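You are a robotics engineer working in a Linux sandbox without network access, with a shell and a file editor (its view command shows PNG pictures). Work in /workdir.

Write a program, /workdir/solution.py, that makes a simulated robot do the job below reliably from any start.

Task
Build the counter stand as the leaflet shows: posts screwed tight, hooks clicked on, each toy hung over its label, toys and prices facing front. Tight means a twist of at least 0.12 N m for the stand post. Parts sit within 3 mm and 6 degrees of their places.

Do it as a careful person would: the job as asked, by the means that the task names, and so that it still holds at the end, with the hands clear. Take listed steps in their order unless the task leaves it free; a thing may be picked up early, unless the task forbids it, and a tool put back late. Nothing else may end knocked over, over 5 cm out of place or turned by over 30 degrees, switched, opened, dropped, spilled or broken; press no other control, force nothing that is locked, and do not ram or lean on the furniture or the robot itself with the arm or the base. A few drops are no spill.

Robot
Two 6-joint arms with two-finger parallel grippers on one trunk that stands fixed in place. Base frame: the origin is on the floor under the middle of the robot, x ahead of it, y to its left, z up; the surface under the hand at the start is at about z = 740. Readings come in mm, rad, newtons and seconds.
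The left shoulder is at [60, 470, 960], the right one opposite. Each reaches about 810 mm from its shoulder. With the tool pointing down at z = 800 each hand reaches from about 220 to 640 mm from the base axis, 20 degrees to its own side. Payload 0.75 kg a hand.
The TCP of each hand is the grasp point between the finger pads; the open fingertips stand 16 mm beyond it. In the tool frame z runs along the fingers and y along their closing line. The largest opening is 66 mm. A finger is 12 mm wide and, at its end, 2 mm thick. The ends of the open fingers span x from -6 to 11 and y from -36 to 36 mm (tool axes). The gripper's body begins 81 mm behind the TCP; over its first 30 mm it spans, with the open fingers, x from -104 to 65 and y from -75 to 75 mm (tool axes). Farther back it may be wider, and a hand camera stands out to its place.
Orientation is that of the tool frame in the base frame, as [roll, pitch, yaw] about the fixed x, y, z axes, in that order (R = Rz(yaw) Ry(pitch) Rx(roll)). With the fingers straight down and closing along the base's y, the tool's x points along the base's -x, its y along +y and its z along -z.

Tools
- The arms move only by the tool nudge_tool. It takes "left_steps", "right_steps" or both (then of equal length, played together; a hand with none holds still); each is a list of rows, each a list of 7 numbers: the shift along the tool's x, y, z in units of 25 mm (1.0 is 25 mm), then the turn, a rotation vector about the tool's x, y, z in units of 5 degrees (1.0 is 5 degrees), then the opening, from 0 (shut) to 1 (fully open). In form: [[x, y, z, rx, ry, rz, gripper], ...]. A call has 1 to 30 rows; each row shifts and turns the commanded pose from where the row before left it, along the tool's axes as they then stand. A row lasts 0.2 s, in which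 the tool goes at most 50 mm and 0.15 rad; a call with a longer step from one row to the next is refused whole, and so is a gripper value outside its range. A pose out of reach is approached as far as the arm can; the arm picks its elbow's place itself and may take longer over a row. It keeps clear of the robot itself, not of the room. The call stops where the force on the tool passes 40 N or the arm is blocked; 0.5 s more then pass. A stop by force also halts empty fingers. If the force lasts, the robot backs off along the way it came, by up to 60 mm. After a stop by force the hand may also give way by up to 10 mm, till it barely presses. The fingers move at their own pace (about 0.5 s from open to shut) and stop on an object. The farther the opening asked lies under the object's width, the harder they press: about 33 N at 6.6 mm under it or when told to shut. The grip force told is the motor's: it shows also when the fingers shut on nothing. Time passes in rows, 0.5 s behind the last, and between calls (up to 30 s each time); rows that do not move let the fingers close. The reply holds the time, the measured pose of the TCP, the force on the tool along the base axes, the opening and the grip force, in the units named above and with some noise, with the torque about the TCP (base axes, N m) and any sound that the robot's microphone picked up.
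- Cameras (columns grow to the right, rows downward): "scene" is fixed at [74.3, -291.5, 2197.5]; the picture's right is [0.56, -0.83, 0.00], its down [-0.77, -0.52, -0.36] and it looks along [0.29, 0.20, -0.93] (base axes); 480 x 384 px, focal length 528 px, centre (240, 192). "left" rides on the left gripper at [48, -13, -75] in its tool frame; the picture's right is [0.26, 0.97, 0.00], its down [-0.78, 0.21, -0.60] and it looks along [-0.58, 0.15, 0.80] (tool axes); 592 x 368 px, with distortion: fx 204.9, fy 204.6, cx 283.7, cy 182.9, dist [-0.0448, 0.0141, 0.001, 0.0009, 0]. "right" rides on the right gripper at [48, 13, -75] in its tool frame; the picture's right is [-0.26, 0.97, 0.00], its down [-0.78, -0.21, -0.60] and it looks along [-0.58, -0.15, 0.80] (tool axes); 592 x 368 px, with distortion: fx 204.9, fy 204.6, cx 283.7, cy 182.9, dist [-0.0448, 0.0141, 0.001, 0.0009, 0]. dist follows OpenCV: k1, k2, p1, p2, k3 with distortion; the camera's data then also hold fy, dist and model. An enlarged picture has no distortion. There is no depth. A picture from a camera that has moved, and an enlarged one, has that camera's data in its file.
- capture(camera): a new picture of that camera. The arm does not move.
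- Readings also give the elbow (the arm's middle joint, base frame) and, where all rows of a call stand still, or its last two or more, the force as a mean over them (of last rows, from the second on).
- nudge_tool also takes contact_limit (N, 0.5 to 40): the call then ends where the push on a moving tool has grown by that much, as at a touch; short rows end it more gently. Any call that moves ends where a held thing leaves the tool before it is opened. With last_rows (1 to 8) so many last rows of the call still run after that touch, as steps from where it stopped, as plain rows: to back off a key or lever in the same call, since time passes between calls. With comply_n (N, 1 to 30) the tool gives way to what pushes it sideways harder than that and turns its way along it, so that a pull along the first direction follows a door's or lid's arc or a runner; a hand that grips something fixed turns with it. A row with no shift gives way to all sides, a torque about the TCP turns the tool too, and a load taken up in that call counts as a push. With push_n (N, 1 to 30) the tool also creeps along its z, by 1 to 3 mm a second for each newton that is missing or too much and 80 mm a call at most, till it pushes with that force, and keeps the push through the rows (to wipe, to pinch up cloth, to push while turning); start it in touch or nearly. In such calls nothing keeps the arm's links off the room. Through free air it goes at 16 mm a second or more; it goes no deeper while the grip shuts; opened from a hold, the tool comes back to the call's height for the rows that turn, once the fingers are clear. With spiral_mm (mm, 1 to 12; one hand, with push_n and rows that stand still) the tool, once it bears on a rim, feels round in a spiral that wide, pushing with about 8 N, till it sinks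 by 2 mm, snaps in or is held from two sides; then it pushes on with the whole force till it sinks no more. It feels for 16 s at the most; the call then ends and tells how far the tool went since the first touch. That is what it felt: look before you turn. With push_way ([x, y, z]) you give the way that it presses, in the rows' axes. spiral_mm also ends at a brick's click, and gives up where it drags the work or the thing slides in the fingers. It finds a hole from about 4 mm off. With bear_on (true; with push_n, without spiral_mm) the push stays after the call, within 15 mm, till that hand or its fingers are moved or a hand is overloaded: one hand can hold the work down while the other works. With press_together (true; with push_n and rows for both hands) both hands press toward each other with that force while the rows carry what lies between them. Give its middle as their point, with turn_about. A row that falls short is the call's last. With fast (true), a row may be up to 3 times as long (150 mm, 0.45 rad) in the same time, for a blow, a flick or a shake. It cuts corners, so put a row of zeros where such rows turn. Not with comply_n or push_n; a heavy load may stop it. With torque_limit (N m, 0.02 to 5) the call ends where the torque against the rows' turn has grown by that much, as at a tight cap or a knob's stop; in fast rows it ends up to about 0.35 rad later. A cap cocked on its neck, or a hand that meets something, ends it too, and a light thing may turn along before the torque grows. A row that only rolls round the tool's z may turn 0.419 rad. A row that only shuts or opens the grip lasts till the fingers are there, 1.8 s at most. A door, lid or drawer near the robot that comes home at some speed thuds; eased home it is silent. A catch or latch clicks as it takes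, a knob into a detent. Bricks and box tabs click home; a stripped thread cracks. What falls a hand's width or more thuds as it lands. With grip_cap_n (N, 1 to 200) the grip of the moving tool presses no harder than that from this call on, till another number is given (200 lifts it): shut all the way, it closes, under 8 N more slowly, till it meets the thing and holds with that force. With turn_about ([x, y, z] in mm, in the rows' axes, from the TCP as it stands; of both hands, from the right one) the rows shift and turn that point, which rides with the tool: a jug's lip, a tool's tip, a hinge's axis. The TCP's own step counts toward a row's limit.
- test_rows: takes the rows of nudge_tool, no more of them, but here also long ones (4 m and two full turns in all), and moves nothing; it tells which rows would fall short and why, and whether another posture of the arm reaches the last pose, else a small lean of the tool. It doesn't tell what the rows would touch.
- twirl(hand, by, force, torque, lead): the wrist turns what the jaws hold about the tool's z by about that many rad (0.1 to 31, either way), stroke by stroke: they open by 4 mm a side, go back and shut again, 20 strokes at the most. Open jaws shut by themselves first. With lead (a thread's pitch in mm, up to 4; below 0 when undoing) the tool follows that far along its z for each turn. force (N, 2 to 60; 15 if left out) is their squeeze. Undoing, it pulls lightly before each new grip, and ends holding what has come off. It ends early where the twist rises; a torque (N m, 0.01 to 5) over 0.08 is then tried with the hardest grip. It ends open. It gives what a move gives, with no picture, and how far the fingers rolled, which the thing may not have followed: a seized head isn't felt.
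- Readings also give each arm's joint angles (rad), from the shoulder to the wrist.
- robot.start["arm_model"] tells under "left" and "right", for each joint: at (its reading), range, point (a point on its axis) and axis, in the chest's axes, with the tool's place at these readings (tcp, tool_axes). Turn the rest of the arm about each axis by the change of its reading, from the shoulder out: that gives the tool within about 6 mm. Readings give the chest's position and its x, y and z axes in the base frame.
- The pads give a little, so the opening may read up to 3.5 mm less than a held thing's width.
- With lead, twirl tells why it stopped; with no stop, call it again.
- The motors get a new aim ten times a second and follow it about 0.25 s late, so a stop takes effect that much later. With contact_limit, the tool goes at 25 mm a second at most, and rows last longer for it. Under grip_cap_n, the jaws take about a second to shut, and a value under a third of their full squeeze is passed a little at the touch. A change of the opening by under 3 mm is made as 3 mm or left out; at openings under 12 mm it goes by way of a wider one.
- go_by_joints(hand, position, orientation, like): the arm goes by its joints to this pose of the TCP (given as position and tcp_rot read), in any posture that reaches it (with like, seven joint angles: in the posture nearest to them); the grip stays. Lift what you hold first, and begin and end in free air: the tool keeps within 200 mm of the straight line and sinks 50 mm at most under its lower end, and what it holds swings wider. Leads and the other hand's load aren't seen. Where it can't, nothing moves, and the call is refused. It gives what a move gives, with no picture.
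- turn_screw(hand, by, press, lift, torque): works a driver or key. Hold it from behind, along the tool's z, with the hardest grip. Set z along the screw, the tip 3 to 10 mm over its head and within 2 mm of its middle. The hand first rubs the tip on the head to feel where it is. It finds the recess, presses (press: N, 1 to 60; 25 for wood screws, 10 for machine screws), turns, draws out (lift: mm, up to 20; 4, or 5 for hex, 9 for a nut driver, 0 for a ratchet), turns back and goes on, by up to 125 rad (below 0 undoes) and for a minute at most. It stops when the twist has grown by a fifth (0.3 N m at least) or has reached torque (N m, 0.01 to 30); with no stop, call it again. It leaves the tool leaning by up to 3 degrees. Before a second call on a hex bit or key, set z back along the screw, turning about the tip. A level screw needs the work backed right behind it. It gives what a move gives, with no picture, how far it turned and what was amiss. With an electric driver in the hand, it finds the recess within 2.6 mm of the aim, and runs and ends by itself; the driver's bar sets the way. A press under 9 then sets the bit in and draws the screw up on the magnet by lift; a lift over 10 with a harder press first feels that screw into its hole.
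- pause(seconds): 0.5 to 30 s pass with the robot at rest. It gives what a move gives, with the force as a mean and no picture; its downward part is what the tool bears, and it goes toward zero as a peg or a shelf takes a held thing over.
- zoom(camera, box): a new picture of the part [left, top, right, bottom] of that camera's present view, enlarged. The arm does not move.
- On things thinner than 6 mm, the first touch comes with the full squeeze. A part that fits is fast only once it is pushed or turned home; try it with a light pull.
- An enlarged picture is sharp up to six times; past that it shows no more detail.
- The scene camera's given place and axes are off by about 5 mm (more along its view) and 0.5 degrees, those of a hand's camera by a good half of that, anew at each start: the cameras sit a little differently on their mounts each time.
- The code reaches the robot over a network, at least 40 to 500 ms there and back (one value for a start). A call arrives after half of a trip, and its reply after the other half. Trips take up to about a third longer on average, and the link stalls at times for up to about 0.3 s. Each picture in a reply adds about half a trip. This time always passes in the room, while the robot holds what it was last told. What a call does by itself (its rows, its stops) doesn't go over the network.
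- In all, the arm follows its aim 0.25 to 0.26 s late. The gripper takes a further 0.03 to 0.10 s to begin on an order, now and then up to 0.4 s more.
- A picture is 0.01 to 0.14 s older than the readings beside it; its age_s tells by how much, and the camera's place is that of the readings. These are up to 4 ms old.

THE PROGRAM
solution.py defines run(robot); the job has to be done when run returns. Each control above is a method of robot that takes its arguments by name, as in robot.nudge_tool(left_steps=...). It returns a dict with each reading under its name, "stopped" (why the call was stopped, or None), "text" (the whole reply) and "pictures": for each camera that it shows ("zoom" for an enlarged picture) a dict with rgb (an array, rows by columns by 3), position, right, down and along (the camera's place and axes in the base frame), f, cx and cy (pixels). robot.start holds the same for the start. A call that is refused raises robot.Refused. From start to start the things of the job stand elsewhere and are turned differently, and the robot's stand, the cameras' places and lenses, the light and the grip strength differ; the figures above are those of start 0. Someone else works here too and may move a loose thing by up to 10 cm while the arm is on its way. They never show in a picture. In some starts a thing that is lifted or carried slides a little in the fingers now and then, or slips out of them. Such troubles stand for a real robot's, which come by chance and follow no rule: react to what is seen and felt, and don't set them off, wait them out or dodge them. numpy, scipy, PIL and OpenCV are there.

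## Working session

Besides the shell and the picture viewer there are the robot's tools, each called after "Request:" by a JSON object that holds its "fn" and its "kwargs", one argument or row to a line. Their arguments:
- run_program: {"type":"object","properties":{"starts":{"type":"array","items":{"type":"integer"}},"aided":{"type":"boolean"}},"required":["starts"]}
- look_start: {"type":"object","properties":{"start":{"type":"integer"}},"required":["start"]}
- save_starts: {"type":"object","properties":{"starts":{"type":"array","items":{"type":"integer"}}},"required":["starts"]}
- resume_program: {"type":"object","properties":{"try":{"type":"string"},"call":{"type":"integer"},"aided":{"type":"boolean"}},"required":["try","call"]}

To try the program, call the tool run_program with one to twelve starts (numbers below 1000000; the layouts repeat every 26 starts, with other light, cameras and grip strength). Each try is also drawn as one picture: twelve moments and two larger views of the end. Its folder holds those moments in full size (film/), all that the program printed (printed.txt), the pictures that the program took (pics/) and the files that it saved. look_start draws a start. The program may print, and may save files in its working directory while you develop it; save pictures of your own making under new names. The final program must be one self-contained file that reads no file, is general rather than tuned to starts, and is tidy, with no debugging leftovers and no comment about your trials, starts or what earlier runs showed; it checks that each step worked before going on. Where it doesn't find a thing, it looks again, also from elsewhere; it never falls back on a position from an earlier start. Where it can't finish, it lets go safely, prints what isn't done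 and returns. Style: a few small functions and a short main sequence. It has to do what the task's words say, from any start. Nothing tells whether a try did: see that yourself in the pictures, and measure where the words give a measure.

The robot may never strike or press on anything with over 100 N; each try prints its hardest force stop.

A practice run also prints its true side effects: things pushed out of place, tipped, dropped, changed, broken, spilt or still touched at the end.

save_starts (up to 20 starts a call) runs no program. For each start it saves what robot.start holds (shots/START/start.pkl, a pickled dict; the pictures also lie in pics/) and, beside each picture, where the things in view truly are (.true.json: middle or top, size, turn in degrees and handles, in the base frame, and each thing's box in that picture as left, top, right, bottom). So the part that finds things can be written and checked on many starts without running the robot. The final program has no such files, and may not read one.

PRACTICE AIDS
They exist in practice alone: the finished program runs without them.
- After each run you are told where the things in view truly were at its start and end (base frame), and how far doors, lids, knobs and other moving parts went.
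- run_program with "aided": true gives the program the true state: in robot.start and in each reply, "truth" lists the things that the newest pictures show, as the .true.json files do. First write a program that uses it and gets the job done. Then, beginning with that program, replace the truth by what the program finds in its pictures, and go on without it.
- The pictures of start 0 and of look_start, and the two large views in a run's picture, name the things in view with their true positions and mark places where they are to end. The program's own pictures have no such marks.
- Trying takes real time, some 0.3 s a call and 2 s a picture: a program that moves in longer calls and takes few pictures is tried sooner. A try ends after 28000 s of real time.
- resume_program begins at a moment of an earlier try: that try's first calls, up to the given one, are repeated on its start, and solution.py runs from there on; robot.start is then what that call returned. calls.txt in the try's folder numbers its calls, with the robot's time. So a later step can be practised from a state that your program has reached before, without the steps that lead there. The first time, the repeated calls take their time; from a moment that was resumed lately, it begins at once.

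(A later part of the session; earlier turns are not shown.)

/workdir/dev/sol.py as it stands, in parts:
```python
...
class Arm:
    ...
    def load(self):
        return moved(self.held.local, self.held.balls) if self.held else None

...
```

```bash
cd /workdir && cat src/80_handling.py dev/dbg.py dev/x.py dev/e9.py build.py ed.py lg
```

```text
# --------------------------------------------------------------------------------- picking, handing over, setting in

def pick_costs(arm, part):
    """The cost of each grip on a part that lies on the table, by lean, turn and grip, and the tool poses."""
    kind = part.kind
    leans = pose(8 * Z, kind.leans[:, None, None, None] * X) @ pose(-8 * Z)
    tools = part.pose @ kind.grips @ leans
    openings = opening_for(kind.widths + 16 * abs(kind.leans)[:, None, None])
    costs = arm.effort([tools @ BACK, tools @ pose(-20 * Z), tools, pose(40 * Z) @ tools],
                       arm.world.obstacles(arm, part, alone=True), openings)
    return costs + kind.costs + 2 * abs(kind.leans)[:, None, None], tools


def seat_costs(arm, part, grips, widths):
    """The cost of setting a part into its seat with each of some grips."""
    tools = [step @ grips for step in part.way(25)]
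    return arm.effort(tools + [tools[-1] @ BACK], arm.world.obstacles(arm, part, alone=True), opening_for(widths))


def costs_to_go(world, part):
    """For each arm and grip, the least cost of getting the part into its seat, by handovers if need be."""
    kind = part.kind
    costs = {arm: seat_costs(arm, part, kind.grips, kind.widths).min(0) + kind.costs for arm in world.arms}
    for _ in range(3):
        costs = {arm: np.minimum(costs[arm], (kind.handovers + costs[arm.other]).min(1)) for arm in world.arms}
    return costs


def reach_for(arm, part, grip, opening):
    """Brings the open fingers round a part, looking at it on the way."""
    world = arm.world
    arm.open_to(opening)
    arm.travel(arm.solve(part.pose @ grip @ BACK))
    for back in (45, 18):
        arm.settle(part.pose @ grip @ pose(-back * Z), within=back / 12)
        if not world.look(arm.camera, (part.pose @ grip)[:3, 3], 75, part)[0] and back == 45:
            raise Mishap(f"the {part.name} is not where it was")
    arm.settle(part.pose @ grip, within=1.8)


def close_on(arm, part, grip, width):
    arm.grip(0)
    if not max(width - 3.5, 0.25) < arm.width < width + 7:
        raise Mishap(f"the fingers missed the {part.name}")
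    part.put(arm.tool, inv(grip), scatter((2.5, 1, 2.5), (3, 4, 3)), arm.tool.pose)
    arm.held = part


def let_go(arm, width=0):
    arm.grip(opening_for(width or arm.width + 1))
    arm.held = None
    arm.glide(arm.tool.pose @ BACK, free=False)


def pick(world, part):
    kind, later = part.kind, costs_to_go(world, part)
    costs, tools = zip(*(pick_costs(arm, part) for arm in world.arms))
    costs = np.array([cost + later[arm] for cost, arm in zip(costs, world.arms)])
    side, lean, turn, grip = np.unravel_index(costs.argmin(), costs.shape)
    note('PICK', part.name, side, lean, turn, grip, costs.min(), later[world.arms[side]][grip], np.isfinite(costs).sum())  # DEV
    if costs.min() == np.inf:
        raise Mishap(f"no hand gets at the {part.name}")
    arm, angle = world.arms[side], kind.leans[lean]
    arm.other.park()
    reach_for(arm, part, inv(part.pose) @ tools[side][lean, turn, grip], opening_for(kind.widths[grip] + 16 * abs(angle)))
    if angle:
        arm.glide(arm.tool.pose @ pose(50 * abs(angle) * np.sign(arm.tool.pose[2, 1]) * Y))
    close_on(arm, part, kind.grips[turn, grip], kind.widths[grip])
    arm.glide(pose(40 * Z) @ arm.tool.pose, free=False)
    return arm


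def meeting(giver, part, grip, width):
    """The giver's joint angles at which the other hand best takes the part with this grip, and the cost."""
    taker, count = giver.other, 2500
    places = RANDOM.uniform((300, -160, 860), (520, 160, 1120), (count, 3))
    gives = facing(places, RANDOM.normal((0.3, -giver.sign, -0.3), 0.6, (count, 3)), RANDOM.normal(0, 1, (count, 3)))
    takes = gives @ part.local @ grip
    ease = np.minimum(leeway(giver.solve(gives)), leeway(taker.solve(takes)))
    gives, takes = (tools[np.argsort(-ease)[:250]] for tools in (gives, takes))
    obstacles = giver.world.obstacles(giver, alone=True)
    costs = giver.effort([gives, gives @ BACK], obstacles, giver.width, 22) + gives[:, 2, 3] / 100
    costs += taker.effort([takes, takes @ BACK], obstacles, width, 22)
    costs += np.where(clearance(moved(gives, giver.load()), obstacles) > 22, 0, np.inf)
    costs += norm(giver.solve(gives) - giver.joints, axis=1) / 4
    return giver.solve(gives[costs.argmin()]), costs.min()


def hand_over(giver, part):
    world, taker, kind = giver.world, giver.other, part.kind
    costs = kind.handover_costs(inv(part.local), giver.width) + costs_to_go(world, part)[taker]
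    options = []
    for turn, grip in zip(*np.unravel_index(np.argsort(costs, axis=None)[:12], costs.shape)):
        joints, cost = meeting(giver, part, kind.grips[turn, grip], kind.widths[grip])
        options.append((cost + costs[turn, grip], joints, kind.grips[turn, grip], kind.widths[grip]))
    cost, joints, grip, width = min(options, key=lambda option: option[0])
    note('HANDOVER', part.name, costs.min(), np.array([o[0] for o in options]))  # DEV
    if cost == np.inf:
        raise Mishap(f"the {part.name} cannot be handed over")
    taker.park()
    giver.travel(joints)
    examine(giver, part, [part.middle], -(part.pose @ grip)[:3, 2])
    reach_for(taker, part, grip, opening_for(width))
    close_on(taker, part, inv(part.pose) @ taker.tool.pose, width)
    let_go(giver)
    return taker


def examine(arm, part, spots, way, *others):
    """Measures how a part, which may have slid, lies in the fingers, and where other things near it are."""
    world = arm.world
    part.loosen(scatter((3, 0.3, 3), (1, 6, 1)), arm.tool.pose)
    world.view(arm.other, np.array(spots), way, 120 + part.shape.radius)
    seen = [world.look(camera, part.middle, part.shape.radius + 25, part, *others)[0]
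            for camera in (arm.other.camera, arm.camera)]
    if not any(seen):
        raise Mishap(f"the {part.name} does not show in the fingers")


def set_in(arm, part, mates):
    """Carries the held part to its seat, lines it up by sight and slides it home."""
    world, kind = arm.world, part.kind
    while True:
        costs = seat_costs(arm, part, kind.turns @ inv(part.local), arm.width)
        note('SEAT', costs.min())  # DEV
        if costs.min() < np.inf:
            break
        arm = hand_over(arm, part)
    turn = kind.turns[costs.argmin()]
    arm.other.park()
    arm.travel(arm.solve(part.way(25)[0] @ turn @ inv(part.local)))
    front = -world.base.pose[:3, 1]
    examine(arm, part, apply(part.way()[0], kind.spots), front + [0, -0.7 * arm.sign, 0.4], *mates)
    for _ in range(2):
        for spot, camera in itertools.product(apply(part.pose, kind.spots), (arm.other.camera, arm.camera, world.scene)):
            world.look(camera, spot, 70, part, *mates)
        arm.settle(part.way()[0] @ turn @ inv(part.local), apply(part.local, kind.spots))
    for step in part.way()[1:]:
        arm.glide(step @ turn @ inv(part.local), 5, free=False)
        part.loosen(scatter((1, 0.3, 1), (1, 2, 1)), arm.tool.pose)
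        world.base.loosen(scatter((1, 1, 0), (0, 0, 0.3)))
        world.look(arm.other.camera, part.middle, part.shape.radius + 25, part, *mates)
        note('STEP', *[m.round(1).tolist() for m in part.misfit()], arm.force)  # DEV
    return arm


def longest_swing(arm, post, width):
    """Tool poses, given from the base, of the longest clockwise swing round a post where it is so wide."""
    orbit = post.seat @ pose(turn=-np.arange(0, 720, 6)[:, None, None] * DEG * Z) @ POSTS.grips[0, POSTS.widths == width]
    tools, obstacles = post.host.pose @ orbit, arm.world.obstacles(arm, post, alone=True)
    fine = arm.effort([tools[:-1], tools[1:], tools[1:] @ BACK], obstacles, opening_for(width), 3) < np.inf
    runs = np.array(list(itertools.accumulate(fine, lambda run, good: (run + 1) * good, initial=0 * fine[0])))
    end, grip = np.unravel_index(runs.argmax(), runs.shape)
    note('SWING', runs.max(0) * 6)  # DEV
    return orbit[end + 1 - runs.max():end + 1, grip][:45]


def twist(arm, post, width, bits):
    """Turns a post, at most so many bits, until the fingers slip on it. Returns the twist then felt, in N m."""
    world, base, felt = arm.world, post.host, []
    swing = longest_swing(arm, post, width)
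    if len(swing) < 4:
        return 0.0
    stroke = np.array_split(np.arange(1, len(swing)), 1 + len(swing) // 7)
    arm.open_to(opening_for(width))
    arm.travel(arm.solve(base.pose @ swing[0] @ BACK))
    for bit in itertools.islice(itertools.cycle(stroke), bits):
        if arm.opening:
            if felt and bit[0] == 1:
                arm.follow(arm.solve(base.pose @ swing[::-1]))
            arm.settle(base.pose @ swing[bit[0] - 1], within=1.8)
            arm.grip(0)
        arm.follow(np.vstack([arm.goal, arm.solve(base.pose @ swing[bit])]), 25, free=False)
        felt.append(arm.moment[2])
        note('FELT', arm.width, felt[-1], np.mean(felt[-8:]).round(2))  # DEV
        if bit is stroke[-1] or arm.width < width - 1.6 or sum(felt[-3:]) > 0.27:
            arm.grip(opening_for(width))
            base.loosen(scatter((2, 2, 0), (0, 0, 1)), post.pose)
            world.look(world.scene, base.middle, 200, base)
        if sum(felt[-8:]) > 8 * TIGHT:
            break
    let_go(arm, width)
    return np.mean(felt[-8:])


def press(arm, part, point, forces):
    """Pushes a point of a part straight down with the shut fingertips."""
    world = arm.world
    ways = [pose(point, yaw * DEG * Z) @ grip for yaw in (0, 90) for grip, _, _ in pinches(0 * Z, Y, -Z, range(-45, 46, 15), 0, 0, 0)]
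    ways = np.array([pose(point) @ pose(turn=lean * DEG * way[:3, 0] * [1, 1, 0]) @ pose(-np.array(point)) @ way for way in ways for lean in (-25, 0, 25)])
    tools = part.pose @ ways
    costs = arm.effort([pose(40 * Z) @ tools, pose(7 * Z) @ tools], world.obstacles(arm, alone=True), 0) + 8 * (1 + tools[:, 2, 2])
    way = ways[costs.argmin()]
    note('PRESS', costs.min(), way[:3, :3].T.round(2).tolist())  # DEV
    arm.travel(arm.solve(pose(40 * Z) @ part.pose @ way))
    arm.grip(0)
    arm.settle(pose(8 * Z) @ part.pose @ way)
    world.look(arm.camera, apply(part.pose, point), 70, part)
    arm.settle(pose(8 * Z) @ part.pose @ way)
    tool = part.pose @ way
    lever = levers(arm.poses(arm.solve(tool)), apply(part.pose, point))[0]
    for force in forces:
        arm.glide(tool, 5, free=False, push=-force * lever[:, 2] / STIFFNESS)
        part.loosen(scatter(1, 1)); world.look(arm.other.camera, part.middle, 80, part.host, part); note('PUSH', force, arm.force, part.misfit())  # DEV
    arm.glide(pose(40 * Z) @ tool, free=False)
# ---- development harness (appended by build.py)
import pickle, os, time, sys, types, io
np.set_printoptions(precision=2, suppress=True, linewidth=220)
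cv2.setNumThreads(1)
class DBG: on = False; n = 0; t = 0; name = ''; k = 0; log = None; world = None
def note(*a):
    if DBG.log is None: DBG.log = open('log.txt', 'w'); os.makedirs('fits', exist_ok=True)
    print('[%d %.0fs c%.0f]' % (DBG.n, DBG.t, time.process_time()), *a, file=DBG.log, flush=True)
def draw(pic, items, screens=(), im=None):
    im = pic.rgb[:, :, ::-1].copy() if im is None else im
    for shape, T, col in items:
        P, _ = pic.outline(shape, T, screens, 300)
        for u in pic.project(apply(T, P)): cv2.circle(im, (int(u[0] * 8), int(u[1] * 8)), 6, col, -1, cv2.LINE_AA, 3)
    return im
def _wrap(cls, name):
    def deco(f):
        old = getattr(cls, name); setattr(cls, name, lambda *a, **k: f(old, *a, **k))
    return deco
@_wrap(World, 'call')
def _(old, self, control, **a):
    DBG.world = self
    r = old(self, control, **a); DBG.n += 1; DBG.t = r.get('t', DBG.t); DBG.reply = r
    if 'truth' in r: DBG.truth = r['truth']
    extra = [l for l in r['text'].split('\n') if not l.startswith(('t:', 'left', 'right', 'chest'))]
    if control != 'zoom' and extra: note('  TEXT', extra)
    return r
@_wrap(World, 'measure')
def _(old, self, camera, picture, body, *a, **k):
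    DBG.name = camera.name[0] + '_' + body.name.replace(' ', '_'); before = body.middle; DBG.on = True
    ok = old(self, camera, picture, body, *a, **k); f = DBG.fit; DBG.on = False
    note('  fit', DBG.name, 'ok' if ok else 'FAIL', 'share %.2f sur %.1f' % (f.share, f.surprise), 'inno', DBG.inno, 'at', body.middle.round(1))
    return ok
@_wrap(Picture, 'fit')
def _(old, self, shape, expected, cov, screens):
    f = DBG.fit = old(self, shape, expected, cov, screens); DBG.k += 1
    if not DBG.on: return f
    if DBG.log is None: note('')
    m = pose(shape.middle); DBG.inno = (twist_of(inv(expected @ m) @ f.pose @ m) / [1, 1, 1, DEG, DEG, DEG]).round(1)
    im = draw(self, [(shape, expected, (0, 0, 255)), (shape, f.pose, (0, 255, 0))], screens)
    cv2.putText(im, '%d %s %.2f %.0f' % (DBG.n, DBG.name, f.share, f.surprise), (3, 14), 0, .5, (0, 255, 255), 1)
    cv2.imwrite('fits/%04d_%s.jpg' % (DBG.n, DBG.name), im)
    dump(dict(data=dict(rgb=self.rgb, f=self.focal, cx=self.centre[0] + .5, cy=self.centre[1] + .5), shape=shape, expected=expected, cov=cov, screens=screens, fit=f), 'fits/%04d_%s.pkl' % (DBG.n, DBG.name))
    return f
@_wrap(Arm, 'follow')
def _(old, self, path, *a, **k):
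    t = DBG.t; old(self, path, *a, **k)
    note('    move', self.side[0], len(path), '%.1fs' % (DBG.t - t), 'tcp', self.tool.pose[:3, 3].round(1), 'miss', (self.tool.pose - self.poses(self.goal)[6])[:3, 3].round(1), 'dq', ((self.joints - self.goal) * 1e3).round(1), 'F', self.force, 'w', self.width)
def _named():
    G = globals(); out = {}
    for k, v in G.items():
        if isinstance(v, (Shape, type, types.FunctionType)) and (isinstance(v, Shape) or getattr(v, '__module__', None) == World.__module__): out[k] = v
        elif type(v).__name__ == 'Kind': out[k] = v
        elif isinstance(v, list) and v and isinstance(v[0], Shape): out.update({'%s#%d' % (k, i): x for i, x in enumerate(v)})
    return out
def dump(obj, f):
    ids = {id(v): k for k, v in _named().items()}
    if DBG.world is not None: ids[id(DBG.world.robot)] = '#robot'
    ids.pop(id(None), 0)
    class P(pickle.Pickler):
        def persistent_id(s, o): return ids.get(id(o))
    with open(f, 'wb') as h: P(h).dump(obj)
def undump(f, robot=None):
    names = _named(); names['#robot'] = robot
    class U(pickle.Unpickler):
        def persistent_load(s, k): return names.get(k)
    return U(open(f, 'rb')).load()
def checkpoint(world, tag):
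    note('CHECKPOINT', tag); dump((world, DBG.n), 'state_%s.pkl' % tag)
def restore(robot, f):
    world, DBG.n = undump(f, robot); DBG.world = world
    if robot:
        for a in world.arms: a.read(robot.start)
    return world
def shot(w, cam, c, r, name):
    p = w.snap(cam, np.array(c, float), r); cv2.imwrite('%s.png' % name, p.rgb[..., ::-1]); dump((p, cam.pose, [(b.name, b.pose) for b in w.bodies], [a.tool.pose for a in w.arms]), name + '.pkl'); return p
def upgrade(w):
    w.base = w.by['base'][0]
    for k, kind in dict(post=POSTS, bar=BARS, sign=HEADERS, hook=HOOKS, card=CARDS, holder=PRICES).items():
        for b in w.by[k]: b.__class__ = Part; b.kind = kind; b.balls = kind.balls
def settle_on(w, a, b):
    b.hang_on(b.host); let_go(a); b.loosen(scatter(2, 2), pose(b.middle)); w.base.loosen(scatter((1, 1, 0), (0, 0, .3)))
    for c in (a.other.camera, a.camera): w.look(c, b.middle, b.shape.radius + 30, b.host, b)
    note('SET', b.name, b.misfit())
def report(w):
    import re; sys.path.insert(0, '/workdir'); from truthlib import things
    T = things(int(re.search(r'start(\d+)', os.getcwd())[1]) % 26)
    for b in w.bodies:
        t = min(T, key=lambda t: norm(t['centre'] - b.middle)); R = b.pose
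        note('BODY', b.name, b.known, b.middle.round(), t['name'], (b.middle - t['centre']).round(), 'tilt', round(np.arccos(R[2, 2].clip(-1, 1)) / DEG), t['tilt'], 'yaw', round(np.arctan2(R[1, 0], R[0, 0]) / DEG), t['yaw'])
def run(robot):
    w = World(robot); w.order = lay_out(w); explore(w); checkpoint(w, 'seen'); report(w)
import glob,sys
parts=[open(f).read().rstrip('\n') for f in sorted(glob.glob('/workdir/src/*.py'))]
code='\n\n\n'.join(parts)+'\n'
open('/workdir/dev/sol.py','w').write(code)
extra=''.join('\n\n'+open('/workdir/dev/'+f+'.py').read() for f in sys.argv[1:])
open('/workdir/solution.py','w').write(code+extra)
def sub(f, *pairs):
    import glob
    f = glob.glob('/workdir/src/%s*' % f)[0] if not f.startswith('/') else f
    s = open(f).read()
    for a, b in zip(pairs[::2], pairs[1::2]):
        assert s.count(a) == 1, (s.count(a), a)
        s = s.replace(a, b)
    open(f, 'w').write(s)
#!/bin/bash
# usage: lg RUN [regex] [width]
sed -E -e 's/ +/ /g; s/\[ /[/g; s/\. / /g; s/ \]/]/g; s/-0([] ])/0\1/g' /workdir/runs/$1*/log.txt | grep -E "${2:-.}" | cut -c1-${3:-170}
```

```bash
cd /workdir && ./lg 029_start22 'BODY|FAIL|TEXT' 130; ./lg 029_start25 'BODY|FAIL|TEXT' 130
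```

```text
[185 520s c59] BODY base True [683 185 752.] stand base [7 9 0.] tilt 0 0 yaw 175 175.0
[185 520s c59] BODY leaflet True [802 -263 869.] display hook [235 -67 87.] tilt 0 3 yaw -95 -110.0
[185 520s c59] BODY header True [304 173 772.] header sign [6 7 2.] tilt 0 0 yaw 87 -93.0
[185 520s c59] BODY bar True [444 54 766.] hook bar [8 8 1.] tilt 1 0 yaw -86 -86.0
[185 520s c59] BODY rack True [392 378 750.] green toy card [-94 -54 -20.] tilt 0 70 yaw 91 -95.0
[185 520s c59] BODY rack True [566 -259 761.] display hook [15 -20 -21.] tilt 0 3 yaw -110 -110.0
[185 520s c59] BODY rack True [639 401 753.] pink toy card [104 -38 2.] tilt 0 90 yaw 105 175.0
[185 520s c59] BODY post True [648 364 864.] stand post [6 10 0.] tilt 0 0 yaw 104 -75.0
[185 520s c59] BODY post True [628 438 864.] stand post [5 10 -0.] tilt 0 0 yaw 105 -75.0
[185 520s c59] BODY card True [451 588 751.] yellow toy card [5 9 0.] tilt 90 90 yaw -68 -69.0
[185 520s c59] BODY card True [399 49 774.] blue toy card [6 6 22.] tilt 89 89 yaw -123 56.0
[185 520s c59] BODY card True [540 447 752.] pink toy card [5 8 1.] tilt 90 90 yaw 175 175.0
[185 520s c59] BODY card True [498 440 751.] green toy card [12 8 -19.] tilt 70 70 yaw 85 -95.0
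[185 520s c59] BODY price holder True [590 -437 751.] price ticket holder [8 6 -2.] tilt 1 0 yaw -175 -176.0
[185 520s c59] BODY price holder True [375 -59 754.] price ticket holder [8 7 1.] tilt 0 0 yaw 75 74.0
[185 520s c59] BODY price holder True [578 -117 752.] price ticket holder [8 8 -1.] tilt 0 0 yaw -51 128.0
[185 520s c59] BODY price holder True [420 -229 753.] price ticket holder [7 7 -0.] tilt 0 0 yaw 119 118.0
[185 520s c59] BODY hook True [527 -319 780.] display hook [-8 -36 -2.] tilt 3 3 yaw -110 -110.0
[185 520s c59] BODY hook True [543 -276 780.] display hook [8 7 -2.] tilt 3 3 yaw -110 -110.0
[185 520s c59] BODY hook True [575 -189 779.] display hook [8 7 -3.] tilt 2 3 yaw -110 -110.0
[185 520s c59] BODY hook True [559 -232 781.] display hook [8 7 -1.] tilt 3 3 yaw -110 -110.0
[68 129s c26] fit l_card FAIL share 0.48 sur 0.5 inno [-3.8 -4.1 -0.1 -3.5 0.9 -1.6] at [337 470.9 749]
[99 237s c49] fit l_post FAIL share 0.03 sur 0.0 inno [0.2 0.1 -0.8 0 1 0] at [806.5 299.9 749.8]
[110 270s c55] fit l_card FAIL share 0.00 sur 0.0 inno [0 0 0 0 0 0.] at [733.3 242 794.4]
[112 274s c55] fit l_card FAIL share 0.00 sur 0.0 inno [0 0 0 0 0 -0.] at [762.4 241.8 797.4]
[116 282s c57] fit l_card FAIL share 0.48 sur 9.1 inno [2.2 4.2 0.2 -0.6 1.4 -1.3] at [601.2 354.1 747.3]
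[146 389s c94] fit r_hook FAIL share 0.28 sur 5.1 inno [3.1 -4.3 5.6 -1.3 -0.1 -0.3] at [510.7 -156.7 782.7]
[159 423s c96] fit r_hook FAIL share 0.30 sur 1.3 inno [0.4 1.2 1.7 -0.7 0 0] at [509.3 -159.9 780.4]
[161 430s c99] fit r_hook FAIL share 0.18 sur 0.5 inno [-1.1 -1.5 2.5 2.8 3.3 -2.7] at [563.5 -240 741.4]
[163 436s c100] fit r_hook FAIL share 0.18 sur 0.1 inno [0.2 0.4 0 2.1 -1.4 -0.5] at [555.7 -203.6 761.4]
[171 466s c115] fit l_hook FAIL share 0.35 sur 9.2 inno [5.9 -2.5 -8.4 -0.7 -13.4 -28.1] at [261.3 450.4 749.3]
[209 608s c179] fit r_hook FAIL share 0.00 sur 0.0 inno [0 0 0 0 0 -0.] at [667.1 -363.3 755]
[211 615s c180] fit r_hook FAIL share 0.50 sur 3.3 inno [3.7 3.6 -9.7 -6.9 3.2 -7.9] at [671.7 -367.9 738.9]
[244 716s c188] BODY base True [495 73 753.] stand base [4 3 1.] tilt 0 0 yaw -87 -88.0
[244 716s c188] BODY leaflet False [0 100 131.] header sign [-263 20 -639.] tilt 0 0 yaw 0 -81.0
[244 716s c188] BODY header True [265 82 770.] header sign [2 2 -0.] tilt 0 0 yaw 99 -81.0
[244 716s c188] BODY bar True [352 103 764.] hook bar [3 2 -1.] tilt 1 0 yaw -90 -90.0
[244 716s c188] BODY rack True [336 435 750.] pink toy card [77 0 -6.] tilt 0 92 yaw 91 -165.0
[244 716s c188] BODY rack True [527 -235 761.] display hook [21 -23 -21.] tilt 0 3 yaw -90 -90.0
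[244 716s c188] BODY rack False [0 0 13.] price ticket holder [-235 210 -740.] tilt 0 0 yaw 0 131.0
[244 716s c188] BODY post True [607 395 866.] stand post [3 4 2.] tilt 0 0 yaw -1 -107.0
[244 716s c188] BODY post False [0 0 110.] header sign [-263 -80 -660.] tilt 0 0 yaw 0 -81.0
[244 716s c188] BODY card True [373 599 772.] yellow toy card [1 4 21.] tilt 90 90 yaw -43 137.0
[244 716s c188] BODY card True [476 436 752.] blue toy card [3 3 1.] tilt 90 90 yaw -5 -5.0
[244 716s c188] BODY card True [606 -438 798.] display hook [100 -180 16.] tilt 37 3 yaw -93 -90.0
[244 716s c188] BODY card True [626 -432 796.] display hook [120 -174 14.] tilt 27 3 yaw 91 -90.0
[244 716s c188] BODY price holder True [294 -176 752.] price ticket holder [3 1 -1.] tilt 0 0 yaw 94 -86.0
[244 716s c188] BODY price holder True [289 -331 751.] price ticket holder [4 0 -2.] tilt 0 0 yaw 136 135.0
[244 716s c188] BODY price holder True [358 -196 752.] price ticket holder [3 1 -1.] tilt 2 0 yaw -28 -29.0
[244 716s c188] BODY price holder True [333 14 748.] hook bar [-16 -87 -17.] tilt 11 0 yaw 89 -90.0
[244 716s c188] BODY hook True [511 -211 781.] display hook [5 1 -1.] tilt 4 3 yaw -91 -90.0
[244 716s c188] BODY hook True [510 -258 782.] display hook [4 0 -0.] tilt 2 3 yaw -90 -90.0
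[244 716s c188] BODY hook True [508 -372 762.] display hook [2 -114 -20.] tilt 3 3 yaw -88 -90.0
[244 716s c188] BODY hook False [672 -368 739.] display hook [166 -110 -43.] tilt 65 3 yaw -177 -90.0
```

```bash
cd /workdir && ls runs/029_start25 runs/029_start22; ./lg 029_start25 'CAND|CONFIRM' 130 | head -120
```

```text
runs/029_start22:
calls.txt
film
film.png
fits
log.txt
pics
plan21.jpg
plan58.jpg
printed.txt
solution.py
state_seen.pkl

runs/029_start25:
calls.txt
film
film.png
fits
log.txt
pics
plan132.jpg
plan138.jpg
plan169.jpg
plan177.jpg
plan187.jpg
plan192.jpg
plan199.jpg
plan205.jpg
plan21.jpg
plan58.jpg
printed.txt
solution.py
state_seen.pkl
[21 16s c3] CAND base 0.72 [0.68 0.47] [493 71 753.]
[26 37s c3] CONFIRM base True [492.2 71.09 752.51]
[58 74s c8] CAND header 0.61 [0.61] [265 80 769.]
[62 93s c8] CONFIRM header True [263.84 81.01 770.32]
[62 93s c13] CAND bar 0.55 [0.51 0.4 0.46 0.4 0.38 0.37] [347 105 768.]
[62 93s c19] CAND post 0.62 [0.42 0.38] [341 104 751.]
[62 93s c20] CAND post 0.54 [0.36 0.43] [803 301 751.]
[62 93s c24] CAND card 0.77 [0.29 0.25] [752 326 793.]
[62 93s c24] CAND card 0.71 [0.66 0.62 0.66 0.59] [373 598 752.]
[66 121s c25] CONFIRM card True [372.82 597.44 772.77]
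[66 121s c25] CAND card 0.71 [0.19 0.18] [713 342 799.]
[66 121s c26] CAND card 0.59 [0.54 0.57 0.5 0.5 0.41] [333 486 750.]
[68 129s c26] CONFIRM card False [337 470.9 749.02]
[68 129s c27] CAND card 0.57 [0.51 0.52 0.48 0.46] [474 435 753.]
[68 129s c27] CAND card 0.57 [0.52] [764 311 797.]
[68 129s c27] CAND card 0.56 [0.38] [704 361 797.]
[68 129s c28] CAND price holder 0.82 [0.84 0.84] [290 -176 753.]
[73 143s c29] CONFIRM price holder True [290.51 -176.65 752.71]
[73 143s c29] CAND price holder 0.79 [0.76 0.76] [284 -330 753.]
[77 154s c29] CONFIRM price holder True [284.87 -331.43 752.25]
[77 154s c30] CAND price holder 0.79 [0.74 0.75] [831 196 757.]
[78 158s c30] CONFIRM price holder False [0 0 13.]
[78 158s c30] CAND price holder 0.74 [0.48] [769 320 775.]
[78 158s c30] CAND price holder 0.72 [0.69 0.71] [354 -196 754.]
[82 169s c31] CONFIRM price holder True [354.14 -196.48 754.11]
[82 169s c31] CAND price holder 0.7 [0.22 0.32] [774 324 748.]
[82 169s c31] CAND price holder 0.59 [0.65 0.48] [333 20 752.]
[88 189s c32] CONFIRM price holder True [329.26 15.09 752.37]
[88 189s c41] CAND bar 0.49 [0.46 0.36 0.39 0.36 0.33 0.32] [347 105 768.]
[92 210s c42] CONFIRM bar True [348.26 103.51 765.18]
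[92 210s c43] CAND rack 0.45 [0.41] [336 437 750.]
[96 223s c43] CONFIRM rack True [334.52 435.56 750.01]
[96 223s c48] CAND post 0.54 [0.36 0.39] [806 300 750.]
[99 237s c49] CONFIRM post False [806.46 299.94 749.76]
[99 237s c49] CAND post 0.48 [0.46] [617 388 855.]
[103 247s c49] CONFIRM post True [604.48 393.27 865.69]
[103 247s c49] CAND post 0.39 [0.15] [720 338 849.]
[103 247s c49] CAND post 0.34 [0.23] [839 188 751.]
[103 247s c50] CAND post 0.34 [0.16 0.18] [681 341 752.]
[103 247s c54] CAND card 0.57 [0.51 0.52 0.48 0.46] [476 435 752.]
[107 260s c54] CONFIRM card True [474.41 435.61 751.65]
[107 260s c55] CAND card 0.51 [0.28 0.48] [733 242 794.]
[110 270s c55] CONFIRM card False [733.33 241.97 794.39]
[110 270s c55] CAND card 0.49 [0.43 0.31] [762 242 797.]
[112 274s c55] CONFIRM card False [762.36 241.77 797.43]
[112 274s c56] CAND card 0.45 [0.27] [509 443 744.]
[112 274s c56] CAND card 0.44 [0.23] [721 272 794.]
[112 274s c56] CAND card 0.39 [0.48 0.39 0.39 0.33 0.35 0.33] [627 375 740.]
[116 282s c57] CONFIRM card False [601.17 354.13 747.31]
[116 282s c58] CAND card 0.39 [0.42 0.43 0.26 0.29] [622 -450 791.]
[122 305s c58] CONFIRM card True [600.92 -436.73 799.3]
[122 305s c59] CAND card 0.39 [0.29 0.44 0.25] [631 -437 796.]
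[126 314s c59] CONFIRM card True [622.62 -430.59 797.32]
[126 314s c63] CAND hook 0.47 [0.22 0.19 0.29] [809 213 759.]
[126 314s c64] CAND hook 0.37 [0.33 0.27 0.2 0.28 0.26 0.26] [724 -480 750.]
[126 314s c65] CAND hook 0.37 [0.29 0.25 0.26 0.25 0.28] [769 -509 753.]
[126 314s c66] CAND hook 0.37 [0.28 0.26 0.29 0.26 0.23] [756 197 750.]
[126 314s c66] CAND hook 0.36 [0.3 0.22] [803 205 754.]
[126 314s c67] CAND hook 0.36 [0.31 0.32 0.28 0.21 0.26] [769 184 749.]
[126 314s c67] CAND hook 0.36 [0.25 0.28] [365 596 750.]
[126 314s c67] CAND hook 0.36 [0.24] [421 443 764.]
[126 314s c68] CAND hook 0.35 [0.3 0.26 0.26 0.25] [753 -476 749.]
[126 314s c68] CAND hook 0.35 [0.25 0.27 0.24 0.23 0.29 0.19] [420 334 756.]
[126 314s c69] CAND hook 0.34 [0.27 0.25 0.26 0.24] [725 -461 751.]
[132 333s c80] CAND hook 0.36 [0.26 0.2] [448 394 751.]
[132 333s c81] CAND hook 0.35 [0.18 0.17 0.17 0.24 0.16] [455 305 757.]
[138 355s c84] CAND rack 0.56 [0.43] [527 -230 761.]
[138 355s c87] CAND hook 0.57 [0.42 0.47 0.28 0.36 0.29] [534 -168 749.]
[138 355s c91] CAND rack 0.56 [0.43] [527 -230 761.]
[142 375s c91] CONFIRM rack True [525.14 -234.28 760.76]
[142 375s c94] CAND hook 1 [0.46] [512 -161 780.]
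[146 389s c94] CONFIRM hook False [510.67 -156.66 782.74]
[146 389s c94] CAND hook 1 [0.4] [511 -207 782.]
[151 405s c95] CONFIRM hook True [509.99 -210.3 781.24]
[151 405s c95] CAND hook 1 [0.35] [513 -255 779.]
[155 413s c95] CONFIRM hook True [509.18 -257.31 782.03]
[155 413s c95] CAND hook 1 [0.16] [509 -298 792.]
[155 413s c95] CAND hook 0.58 [0.4 0.44 0.25] [533 -165 748.]
[159 423s c96] CONFIRM hook False [509.32 -159.94 780.41]
[159 423s c96] CAND hook 0.47 [0.24 0.22 0.26 0.26 0.26] [555 -181 751.]
[159 423s c97] CAND hook 0.46 [0.24 0.22 0.32 0.19 0.3 0.19] [522 -212 766.]
[159 423s c97] CAND hook 0.44 [0.19 0.19 0.19 0.2] [565 -306 747.]
[159 423s c98] CAND hook 0.42 [0.24 0.23 0.16 0.24] [519 -258 771.]
[159 423s c98] CAND hook 0.41 [0.28 0.25] [257 -171 757.]
[159 423s c98] CAND hook 0.41 [0.2 0.34 0.27 0.16 0.19 0.17] [554 -221 764.]
[161 430s c99] CONFIRM hook False [563.46 -239.99 741.36]
[161 430s c99] CAND hook 0.4 [0.32 0.36 0.34 0.27] [556 -204 761.]
[163 436s c100] CONFIRM hook False [555.72 -203.59 761.45]
[163 436s c100] CAND hook 0.4 [0.19 0.19 0.19 0.2] [495 -250 750.]
[163 436s c100] CAND hook 0.4 [0.23 0.2 0.21] [489 -175 761.]
[163 436s c101] CAND hook 0.39 [0.32 0.2 0.31 0.21 0.25] [202 -224 761.]
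[163 436s c101] CAND hook 0.39 [0.29 0.24] [490 -203 762.]
[163 436s c101] CAND hook 0.39 [0.17 0.19] [519 -294 757.]
[163 436s c101] CAND hook 0.38 [0.3] [528 -144 751.]
[163 436s c102] CAND hook 0.37 [0.23 0.18 0.19 0.18 0.17 0.15] [522 -258 760.]
[163 436s c103] CAND hook 0.35 [0.18 0.18 0.16 0.14 0.17 0.16] [535 -239 749.]
[169 449s c109] CAND hook 1 [0.07] [509 -166 783.]
[169 449s c109] CAND hook 1 [0.07] [509 -212 783.]
[169 449s c109] CAND hook 1 [0.07] [509 -258 783.]
[169 449s c109] CAND hook 1 [0.07] [509 -304 783.]
[169 449s c114] CAND hook 1 [0.07] [509 -166 783.]
[169 449s c114] CAND hook 1 [0.07] [509 -212 783.]
[169 449s c114] CAND hook 1 [0.07] [509 -258 783.]
[169 449s c114] CAND hook 1 [0.07] [509 -304 783.]
[169 449s c115] CAND hook 0.38 [0.35 0.31 0.27 0.24 0.28 0.22] [255 460 766.]
[171 466s c115] CONFIRM hook False [261.29 450.43 749.32]
[171 466s c116] CAND hook 0.38 [0.32 0.3 0.26 0.25 0.24 0.26] [250 492 747.]
[171 466s c116] CAND hook 0.37 [0.21 0.24 0.25] [216 449 764.]
[177 476s c122] CAND hook 1 [0.22] [508 -163 780.]
[177 476s c122] CAND hook 1 [0.22] [505 -212 784.]
[177 476s c122] CAND hook 1 [0.22] [506 -258 784.]
[177 476s c122] CAND hook 1 [0.17] [506 -303 785.]
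[177 476s c123] CAND hook 0.62 [0.56 0.46] [507 -371 761.]
[181 491s c123] CONFIRM hook True [506.03 -371.11 762.15]
[181 491s c129] CAND hook 1 [0.23] [507 -164 781.]
[181 491s c129] CAND hook 1 [0.22] [507 -211 782.]
[181 491s c129] CAND hook 1 [0.22] [507 -257 783.]
[181 491s c129] CAND hook 1 [0.17] [507 -302 784.]
[187 506s c134] CAND hook 1 [0.12] [508 -166 783.]
[187 506s c134] CAND hook 1 [0.11] [509 -212 783.]
```

View /workdir/runs/029_start25/plan58.jpg

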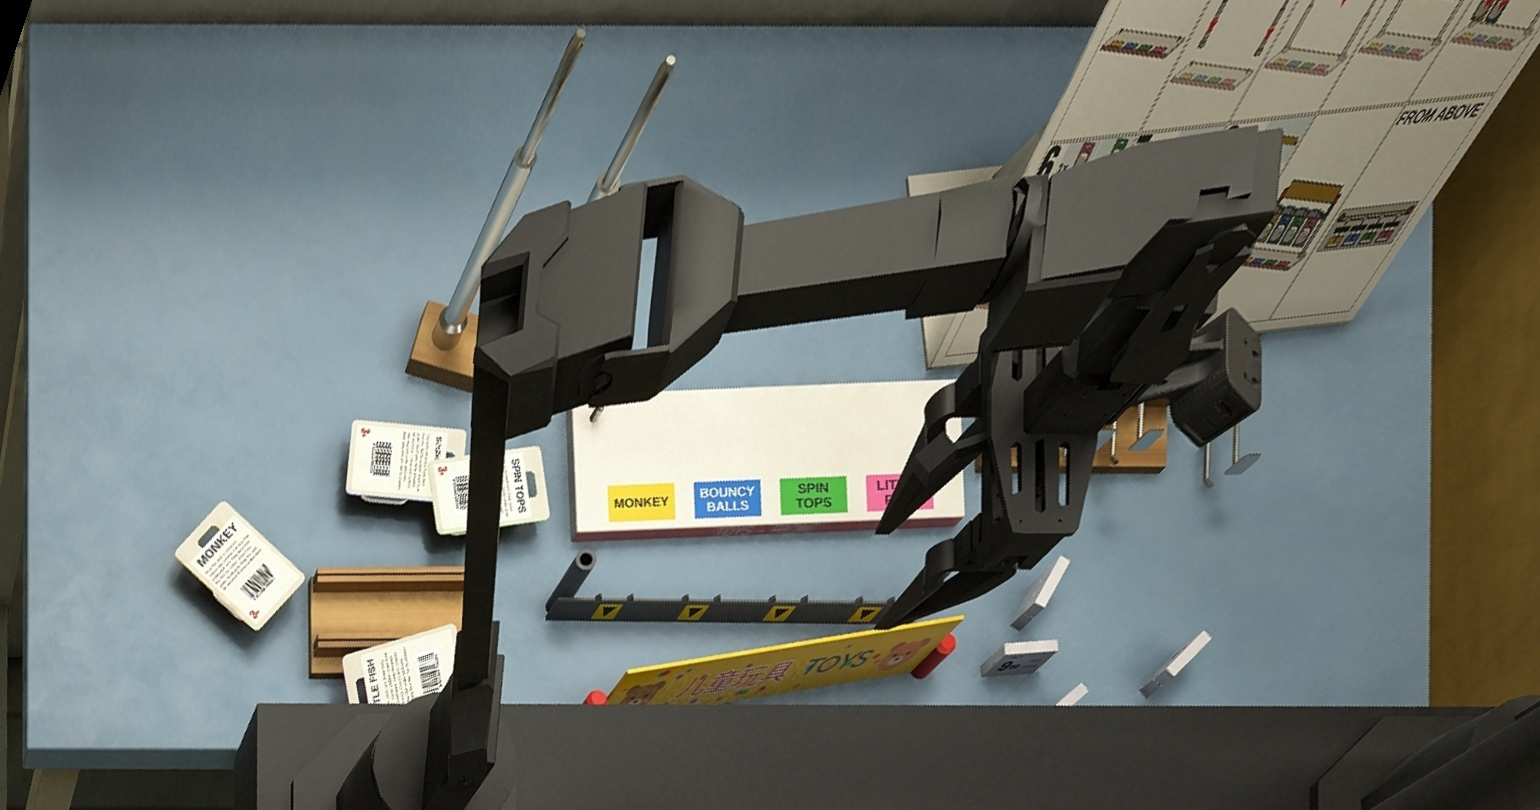

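```bash
cd /workdir && ./lg 029_start25 '.' 200 | sed -n 1,45p; sed -n 30,52p runs/029_start25/calls.txt | cut -c1-200
```

```text
[1 3s c1] move l 9 2.9s tcp [325.4 136.7 1109.8] miss [-1.2 2 9.8] dq [1.4 -17 -8.7 -1.4 4.8 -1.1] F [-2.1 2.8 -3] w 66.1
[2 5s c1] move r 4 1.9s tcp [259.8 -129.6 1120.6] miss [-0.1 -1.8 7.9] dq [-0.4 -12.7 -9.8 -3.3 4.4 0.8] F [-0.5 -2.2 -1.9] w 66.1
[4 11s c1] move l 2 4.8s tcp [39.6 249.2 1121.6] miss [-0.4 -0.8 1.6] dq [-2.6 -0.6 -5 1.3 -1.3 -2.5] F [0.6 -0.9 0.8] w 66.1
[6 16s c1] move r 2 4.9s tcp [41 -249.4 1121.2] miss [1 0.6 1.2] dq [-2.9 -0.6 -3.6 -2.1 -0.6 -1.1] F [-0.2 -0.3 0.7] w 66.1
[21 16s c3] CAND base 0.72 [0.68 0.47] [493 71 753.]
[23 33s c3] move l 2 16.5s tcp [354.2 31.4 1050.7] miss [0.2 1.6 1.1] dq [2 -1.6 -1.5 0.3 6.7 1.3] F [-2.9 3.8 -2.2] w 66.1
[24 33s c3] fit l_base ok share 0.82 sur 0.6 inno [3.2 -2.3 5.2 0.2 -0.3 2] at [492.3 70.6 752.5]
[25 37s c3] move l 2 4.3s tcp [355.2 276 1069.7] miss [-0.9 0.2 -0.5] dq [-0.3 -2.5 3.4 1.9 -0.8 -1] F [-0.7 0 0.2] w 66.1
[26 37s c3] fit l_base ok share 0.96 sur 1.0 inno [-5.8 3.2 -4 -0.2 0.4 0] at [492.2 71.1 752.5]
[26 37s c3] CONFIRM base True [492.2 71.09 752.51]
[27 41s c3] move l 2 3.5s tcp [395.2 212.9 1065.1] miss [0.6 1.1 -0.3] dq [3.1 0.6 -0.5 1.4 1.9 0.7] F [-0.9 0.7 -1.5] w 66.1
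[28 41s c3] fit l_base ok share 0.90 sur 3.6 inno [-1.7 -2.9 1.1 -0.3 -0.2 0] at [492.2 71.3 752.5]
[29 46s c3] move l 2 4.8s tcp [304.7 109.4 1072.1] miss [-1.4 -0.4 -3.6] dq [-2.2 3.4 5.9 -2.5 -1.7 -3.6] F [-0.5 -0.5 -1.4] w 66.1
[30 46s c3] fit l_base ok share 0.98 sur 1.1 inno [0.9 1.2 1.6 -0.2 -0.2 0.1] at [492.3 71.1 752.5]
[31 50s c3] move l 2 4.1s tcp [426.1 292.5 1048.9] miss [1 -0.3 0.3] dq [2 2.8 -3.8 -3.9 0.4 2.1] F [2 -0.1 0.7] w 66.1
[32 50s c3] fit l_base ok share 0.79 sur 1.4 inno [-2.3 -2.2 -1.8 -0.2 -0.1 -0.1] at [491.9 71.2 752.5]
[33 50s c3] fit l_fingertips ok share 0.90 sur 2.4 inno [0.5 0.6 -2.7 -0.1 0.2 0.1] at [423.2 293.5 1057.7]
[34 55s c3] move l 2 5.2s tcp [40.8 251.8 1120.7] miss [0.8 1.7 0.7] dq [4.4 -8.4 4 -1.5 -0.6 -0.1] F [0.6 1.8 -2.3] w 66.1
[35 61s c3] move r 2 5.8s tcp [422.1 -91.2 1069.1] miss [0.3 1.2 -1.3] dq [2 2.8 -0.3 -1.4 -3.8 3.2] F [3.7 3.7 2] w 66.1
[36 61s c4] fit r_base ok share 0.88 sur 1.9 inno [-19.2 -5 11.8 0.7 2.4 4.1] at [493.1 70.8 752.5]
[37 65s c4] move r 2 4.5s tcp [304 63.8 1091.9] miss [-1.3 -1.2 1.2] dq [1.1 -5 3.9 0.4 3.7 -0.9] F [-2.3 -3.9 -3.5] w 66.1
[38 65s c4] fit r_base ok share 0.97 sur 0.5 inno [-0.3 0.3 2.8 0.1 0 -0.1] at [493.1 71 752.5]
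[39 69s c4] move r 2 3.9s tcp [453.2 -148.1 1056.6] miss [-0.8 -0.4 2.3] dq [1 -1.9 -5.2 -1.6 6.5 -1.5] F [-6.8 -3.7 -3] w 66.1
[40 69s c4] fit r_base ok share 0.95 sur 1.5 inno [-0.5 -2.6 -1 0.1 0.3 0] at [492.3 70.7 752.5]
[41 69s c4] fit r_fingertips ok share 0.79 sur 1.6 inno [2.2 0.8 -1.8 0.1 -0.1 0.1] at [452.7 -147.6 1067.1]
[42 74s c4] move r 2 5.4s tcp [39.2 -248.7 1120.6] miss [-0.7 1.3 0.7] dq [5.2 1.6 -3.7 -2.5 -2.9 5.9] F [0.7 -0.4 0.5] w 66.1
[43 74s c4] fit s_base ok share 0.96 sur 0.7 inno [-1.3 -1.2 1.2 -0.2 -0.3 -0.1] at [493 70.9 752.5]
[58 74s c8] CAND header 0.61 [0.61] [265 80 769.]
[59 90s c8] move l 2 15.5s tcp [215.1 66.6 1056.1] miss [0.5 -0.3 -1.4] dq [-0.6 1.1 2.5 2.6 -4.4 3.4] F [-1.1 1.1 -0.9] w 66.1
[60 90s c8] fit l_header ok share 0.98 sur 0.1 inno [1.1 -0.4 -0.4 0 -0.4 0.2] at [264.6 80.8 768.6]
[61 93s c8] move l 2 3.4s tcp [233.3 228.3 1061.1] miss [-0.2 -1.1 -0.7] dq [-5.3 2 -0.2 2 -4.1 3.5] F [1 -2 2.2] w 66.1
[62 93s c8] fit l_header ok share 0.94 sur 0.2 inno [-0.5 0.4 1.9 -0.1 0.3 -0.1] at [263.8 81 770.3]
[62 93s c8] CONFIRM header True [263.84 81.01 770.32]
[62 93s c13] CAND bar 0.55 [0.51 0.4 0.46 0.4 0.38 0.37] [347 105 768.]
[62 93s c19] CAND post 0.62 [0.42 0.38] [341 104 751.]
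[62 93s c20] CAND post 0.54 [0.36 0.43] [803 301 751.]
[62 93s c24] CAND card 0.77 [0.29 0.25] [752 326 793.]
[62 93s c24] CAND card 0.71 [0.66 0.62 0.66 0.59] [373 598 752.]
[63 115s c24] move l 4 21.3s tcp [260.4 399.2 1043.8] miss [0.4 -0.9 0.3] dq [-0.5 4.5 -4.7 -1.8 3.3 -3.1] F [0 -1.8 -0.5] w 66.1
[64 115s c25] fit l_card ok share 0.96 sur 0.4 inno [-2.3 -3.9 -3.3 -0.5 0.3 0.3] at [372.8 596.7 772.3]
[65 121s c25] move l 2 6.2s tcp [269.1 706.7 1058.4] miss [1.2 1.1 -0.3] dq [-2.4 4.4 -5.1 2 -1.4 -0.8] F [1.8 3.5 1.1] w 66.1
[66 121s c25] fit l_card ok share 0.94 sur 1.2 inno [-2.6 -1 1.1 0.5 0 0.4] at [372.8 597.4 772.8]
[66 121s c25] CONFIRM card True [372.82 597.44 772.77]
[66 121s c25] CAND card 0.71 [0.19 0.18] [713 342 799.]
[66 121s c26] CAND card 0.59 [0.54 0.57 0.5 0.5 0.41] [333 486 750.]
30 45.9 s zoom
31 49.7 s nudge_tool
32 49.9 s zoom
33 50.4 s zoom
34 54.9 s nudge_tool
35 60.7 s nudge_tool
36 61.0 s zoom
37 65.2 s nudge_tool
38 65.5 s zoom
39 69.1 s nudge_tool
40 69.3 s zoom
41 69.7 s zoom
42 74.5 s nudge_tool
43 74.8 s zoom
44 75.2 s zoom
45 75.6 s zoom
46 76.0 s zoom
47 76.4 s zoom
48 76.8 s zoom
49 77.3 s zoom
50 77.7 s zoom
51 78.1 s zoom
52 78.5 s zoom
```

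```bash
cd /workdir && python - <<'E'
import pickle,glob,numpy as np
for s in range(40):
    try: d=pickle.load(open(f'shots/{s}/start.pkl','rb'))
    except Exception as e: continue
    p=d['pictures']['scene']; print(s, np.round(p['position']), np.round(p['along'],2), round(p['f']))
E
```

```text
0 [  74. -292. 2198.] [ 0.29  0.2  -0.93] 528
1 [  63. -294. 2194.] [ 0.32  0.2  -0.93] 499
2 [  34. -631. 1548.] [ 0.5   0.56 -0.66] 397
3 [ -54. -550. 2073.] [ 0.33  0.42 -0.85] 490
4 [  34.  170. 1901.] [ 0.39 -0.17 -0.91] 385
5 [ 149.  -63. 1961.] [ 0.22  0.05 -0.97] 370
6 [  20.  -25. 2312.] [ 0.27  0.04 -0.96] 528
7 [ 253.  276. 1831.] [ 0.14 -0.25 -0.96] 360
8 [ 170. -678. 1642.] [ 0.36  0.55 -0.76] 368
9 [ 144. -548. 1699.] [ 0.36  0.45 -0.82] 336
10 [ 246. -215. 1916.] [ 0.21  0.25 -0.95] 362
11 [  66. -197. 2255.] [ 0.27  0.16 -0.95] 528
12 [  36.  236. 2263.] [ 0.24 -0.12 -0.96] 528
13 [   5.  -73. 2290.] [ 0.25  0.05 -0.97] 528
14 [-100.  552. 1758.] [ 0.42 -0.41 -0.81] 373
15 [  30. -238. 2200.] [ 0.33  0.21 -0.92] 528
16 [ 115.  485. 2208.] [ 0.21 -0.29 -0.93] 446
17 [  41.  127. 2272.] [ 0.25 -0.01 -0.97] 497
18 [  35. -340. 1889.] [ 0.3   0.18 -0.94] 360
19 [ -21. -345. 2232.] [ 0.32  0.22 -0.92] 524
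20 [-170. -642. 1454.] [ 0.58  0.59 -0.56] 363
21 [  27.  -72. 2271.] [ 0.29  0.02 -0.96] 517
22 [ -28. -310. 1722.] [ 0.55  0.32 -0.77] 407
23 [ 210. -458. 1774.] [ 0.27  0.39 -0.88] 303
24 [ 152.  265. 1947.] [ 0.18 -0.13 -0.97] 331
25 [-799. 1019. 2008.] [ 0.61 -0.47 -0.63] 528
26 [ 152.  223. 1903.] [ 0.28 -0.09 -0.96] 414
27 [ 352. -645. 1662.] [ 0.18  0.61 -0.77] 360
28 [ 289. -859. 1946.] [ 0.2   0.6  -0.77] 508
29 [-2.800e+01  1.000e+00  2.261e+03] [ 0.33  0.07 -0.94] 528
30 [  36.   92. 1908.] [ 0.33 -0.04 -0.94] 413
31 [  24. -645. 1653.] [ 0.44  0.55 -0.71] 431
32 [ -21.  -98. 2291.] [ 0.3   0.08 -0.95] 528
33 [  34.  -76. 2187.] [ 0.26  0.06 -0.96] 528
34 [  41. -617. 1637.] [ 0.46  0.49 -0.74] 388
35 [ 274. -196. 1916.] [ 0.2   0.14 -0.97] 320
36 [ 192.   75. 1938.] [ 0.19 -0.02 -0.98] 431
37 [  69.  254. 1907.] [ 0.37 -0.15 -0.92] 436
38 [  63.  471. 2215.] [ 0.17 -0.29 -0.94] 404
39 [  54. -292. 1897.] [ 0.26  0.26 -0.93] 325
```

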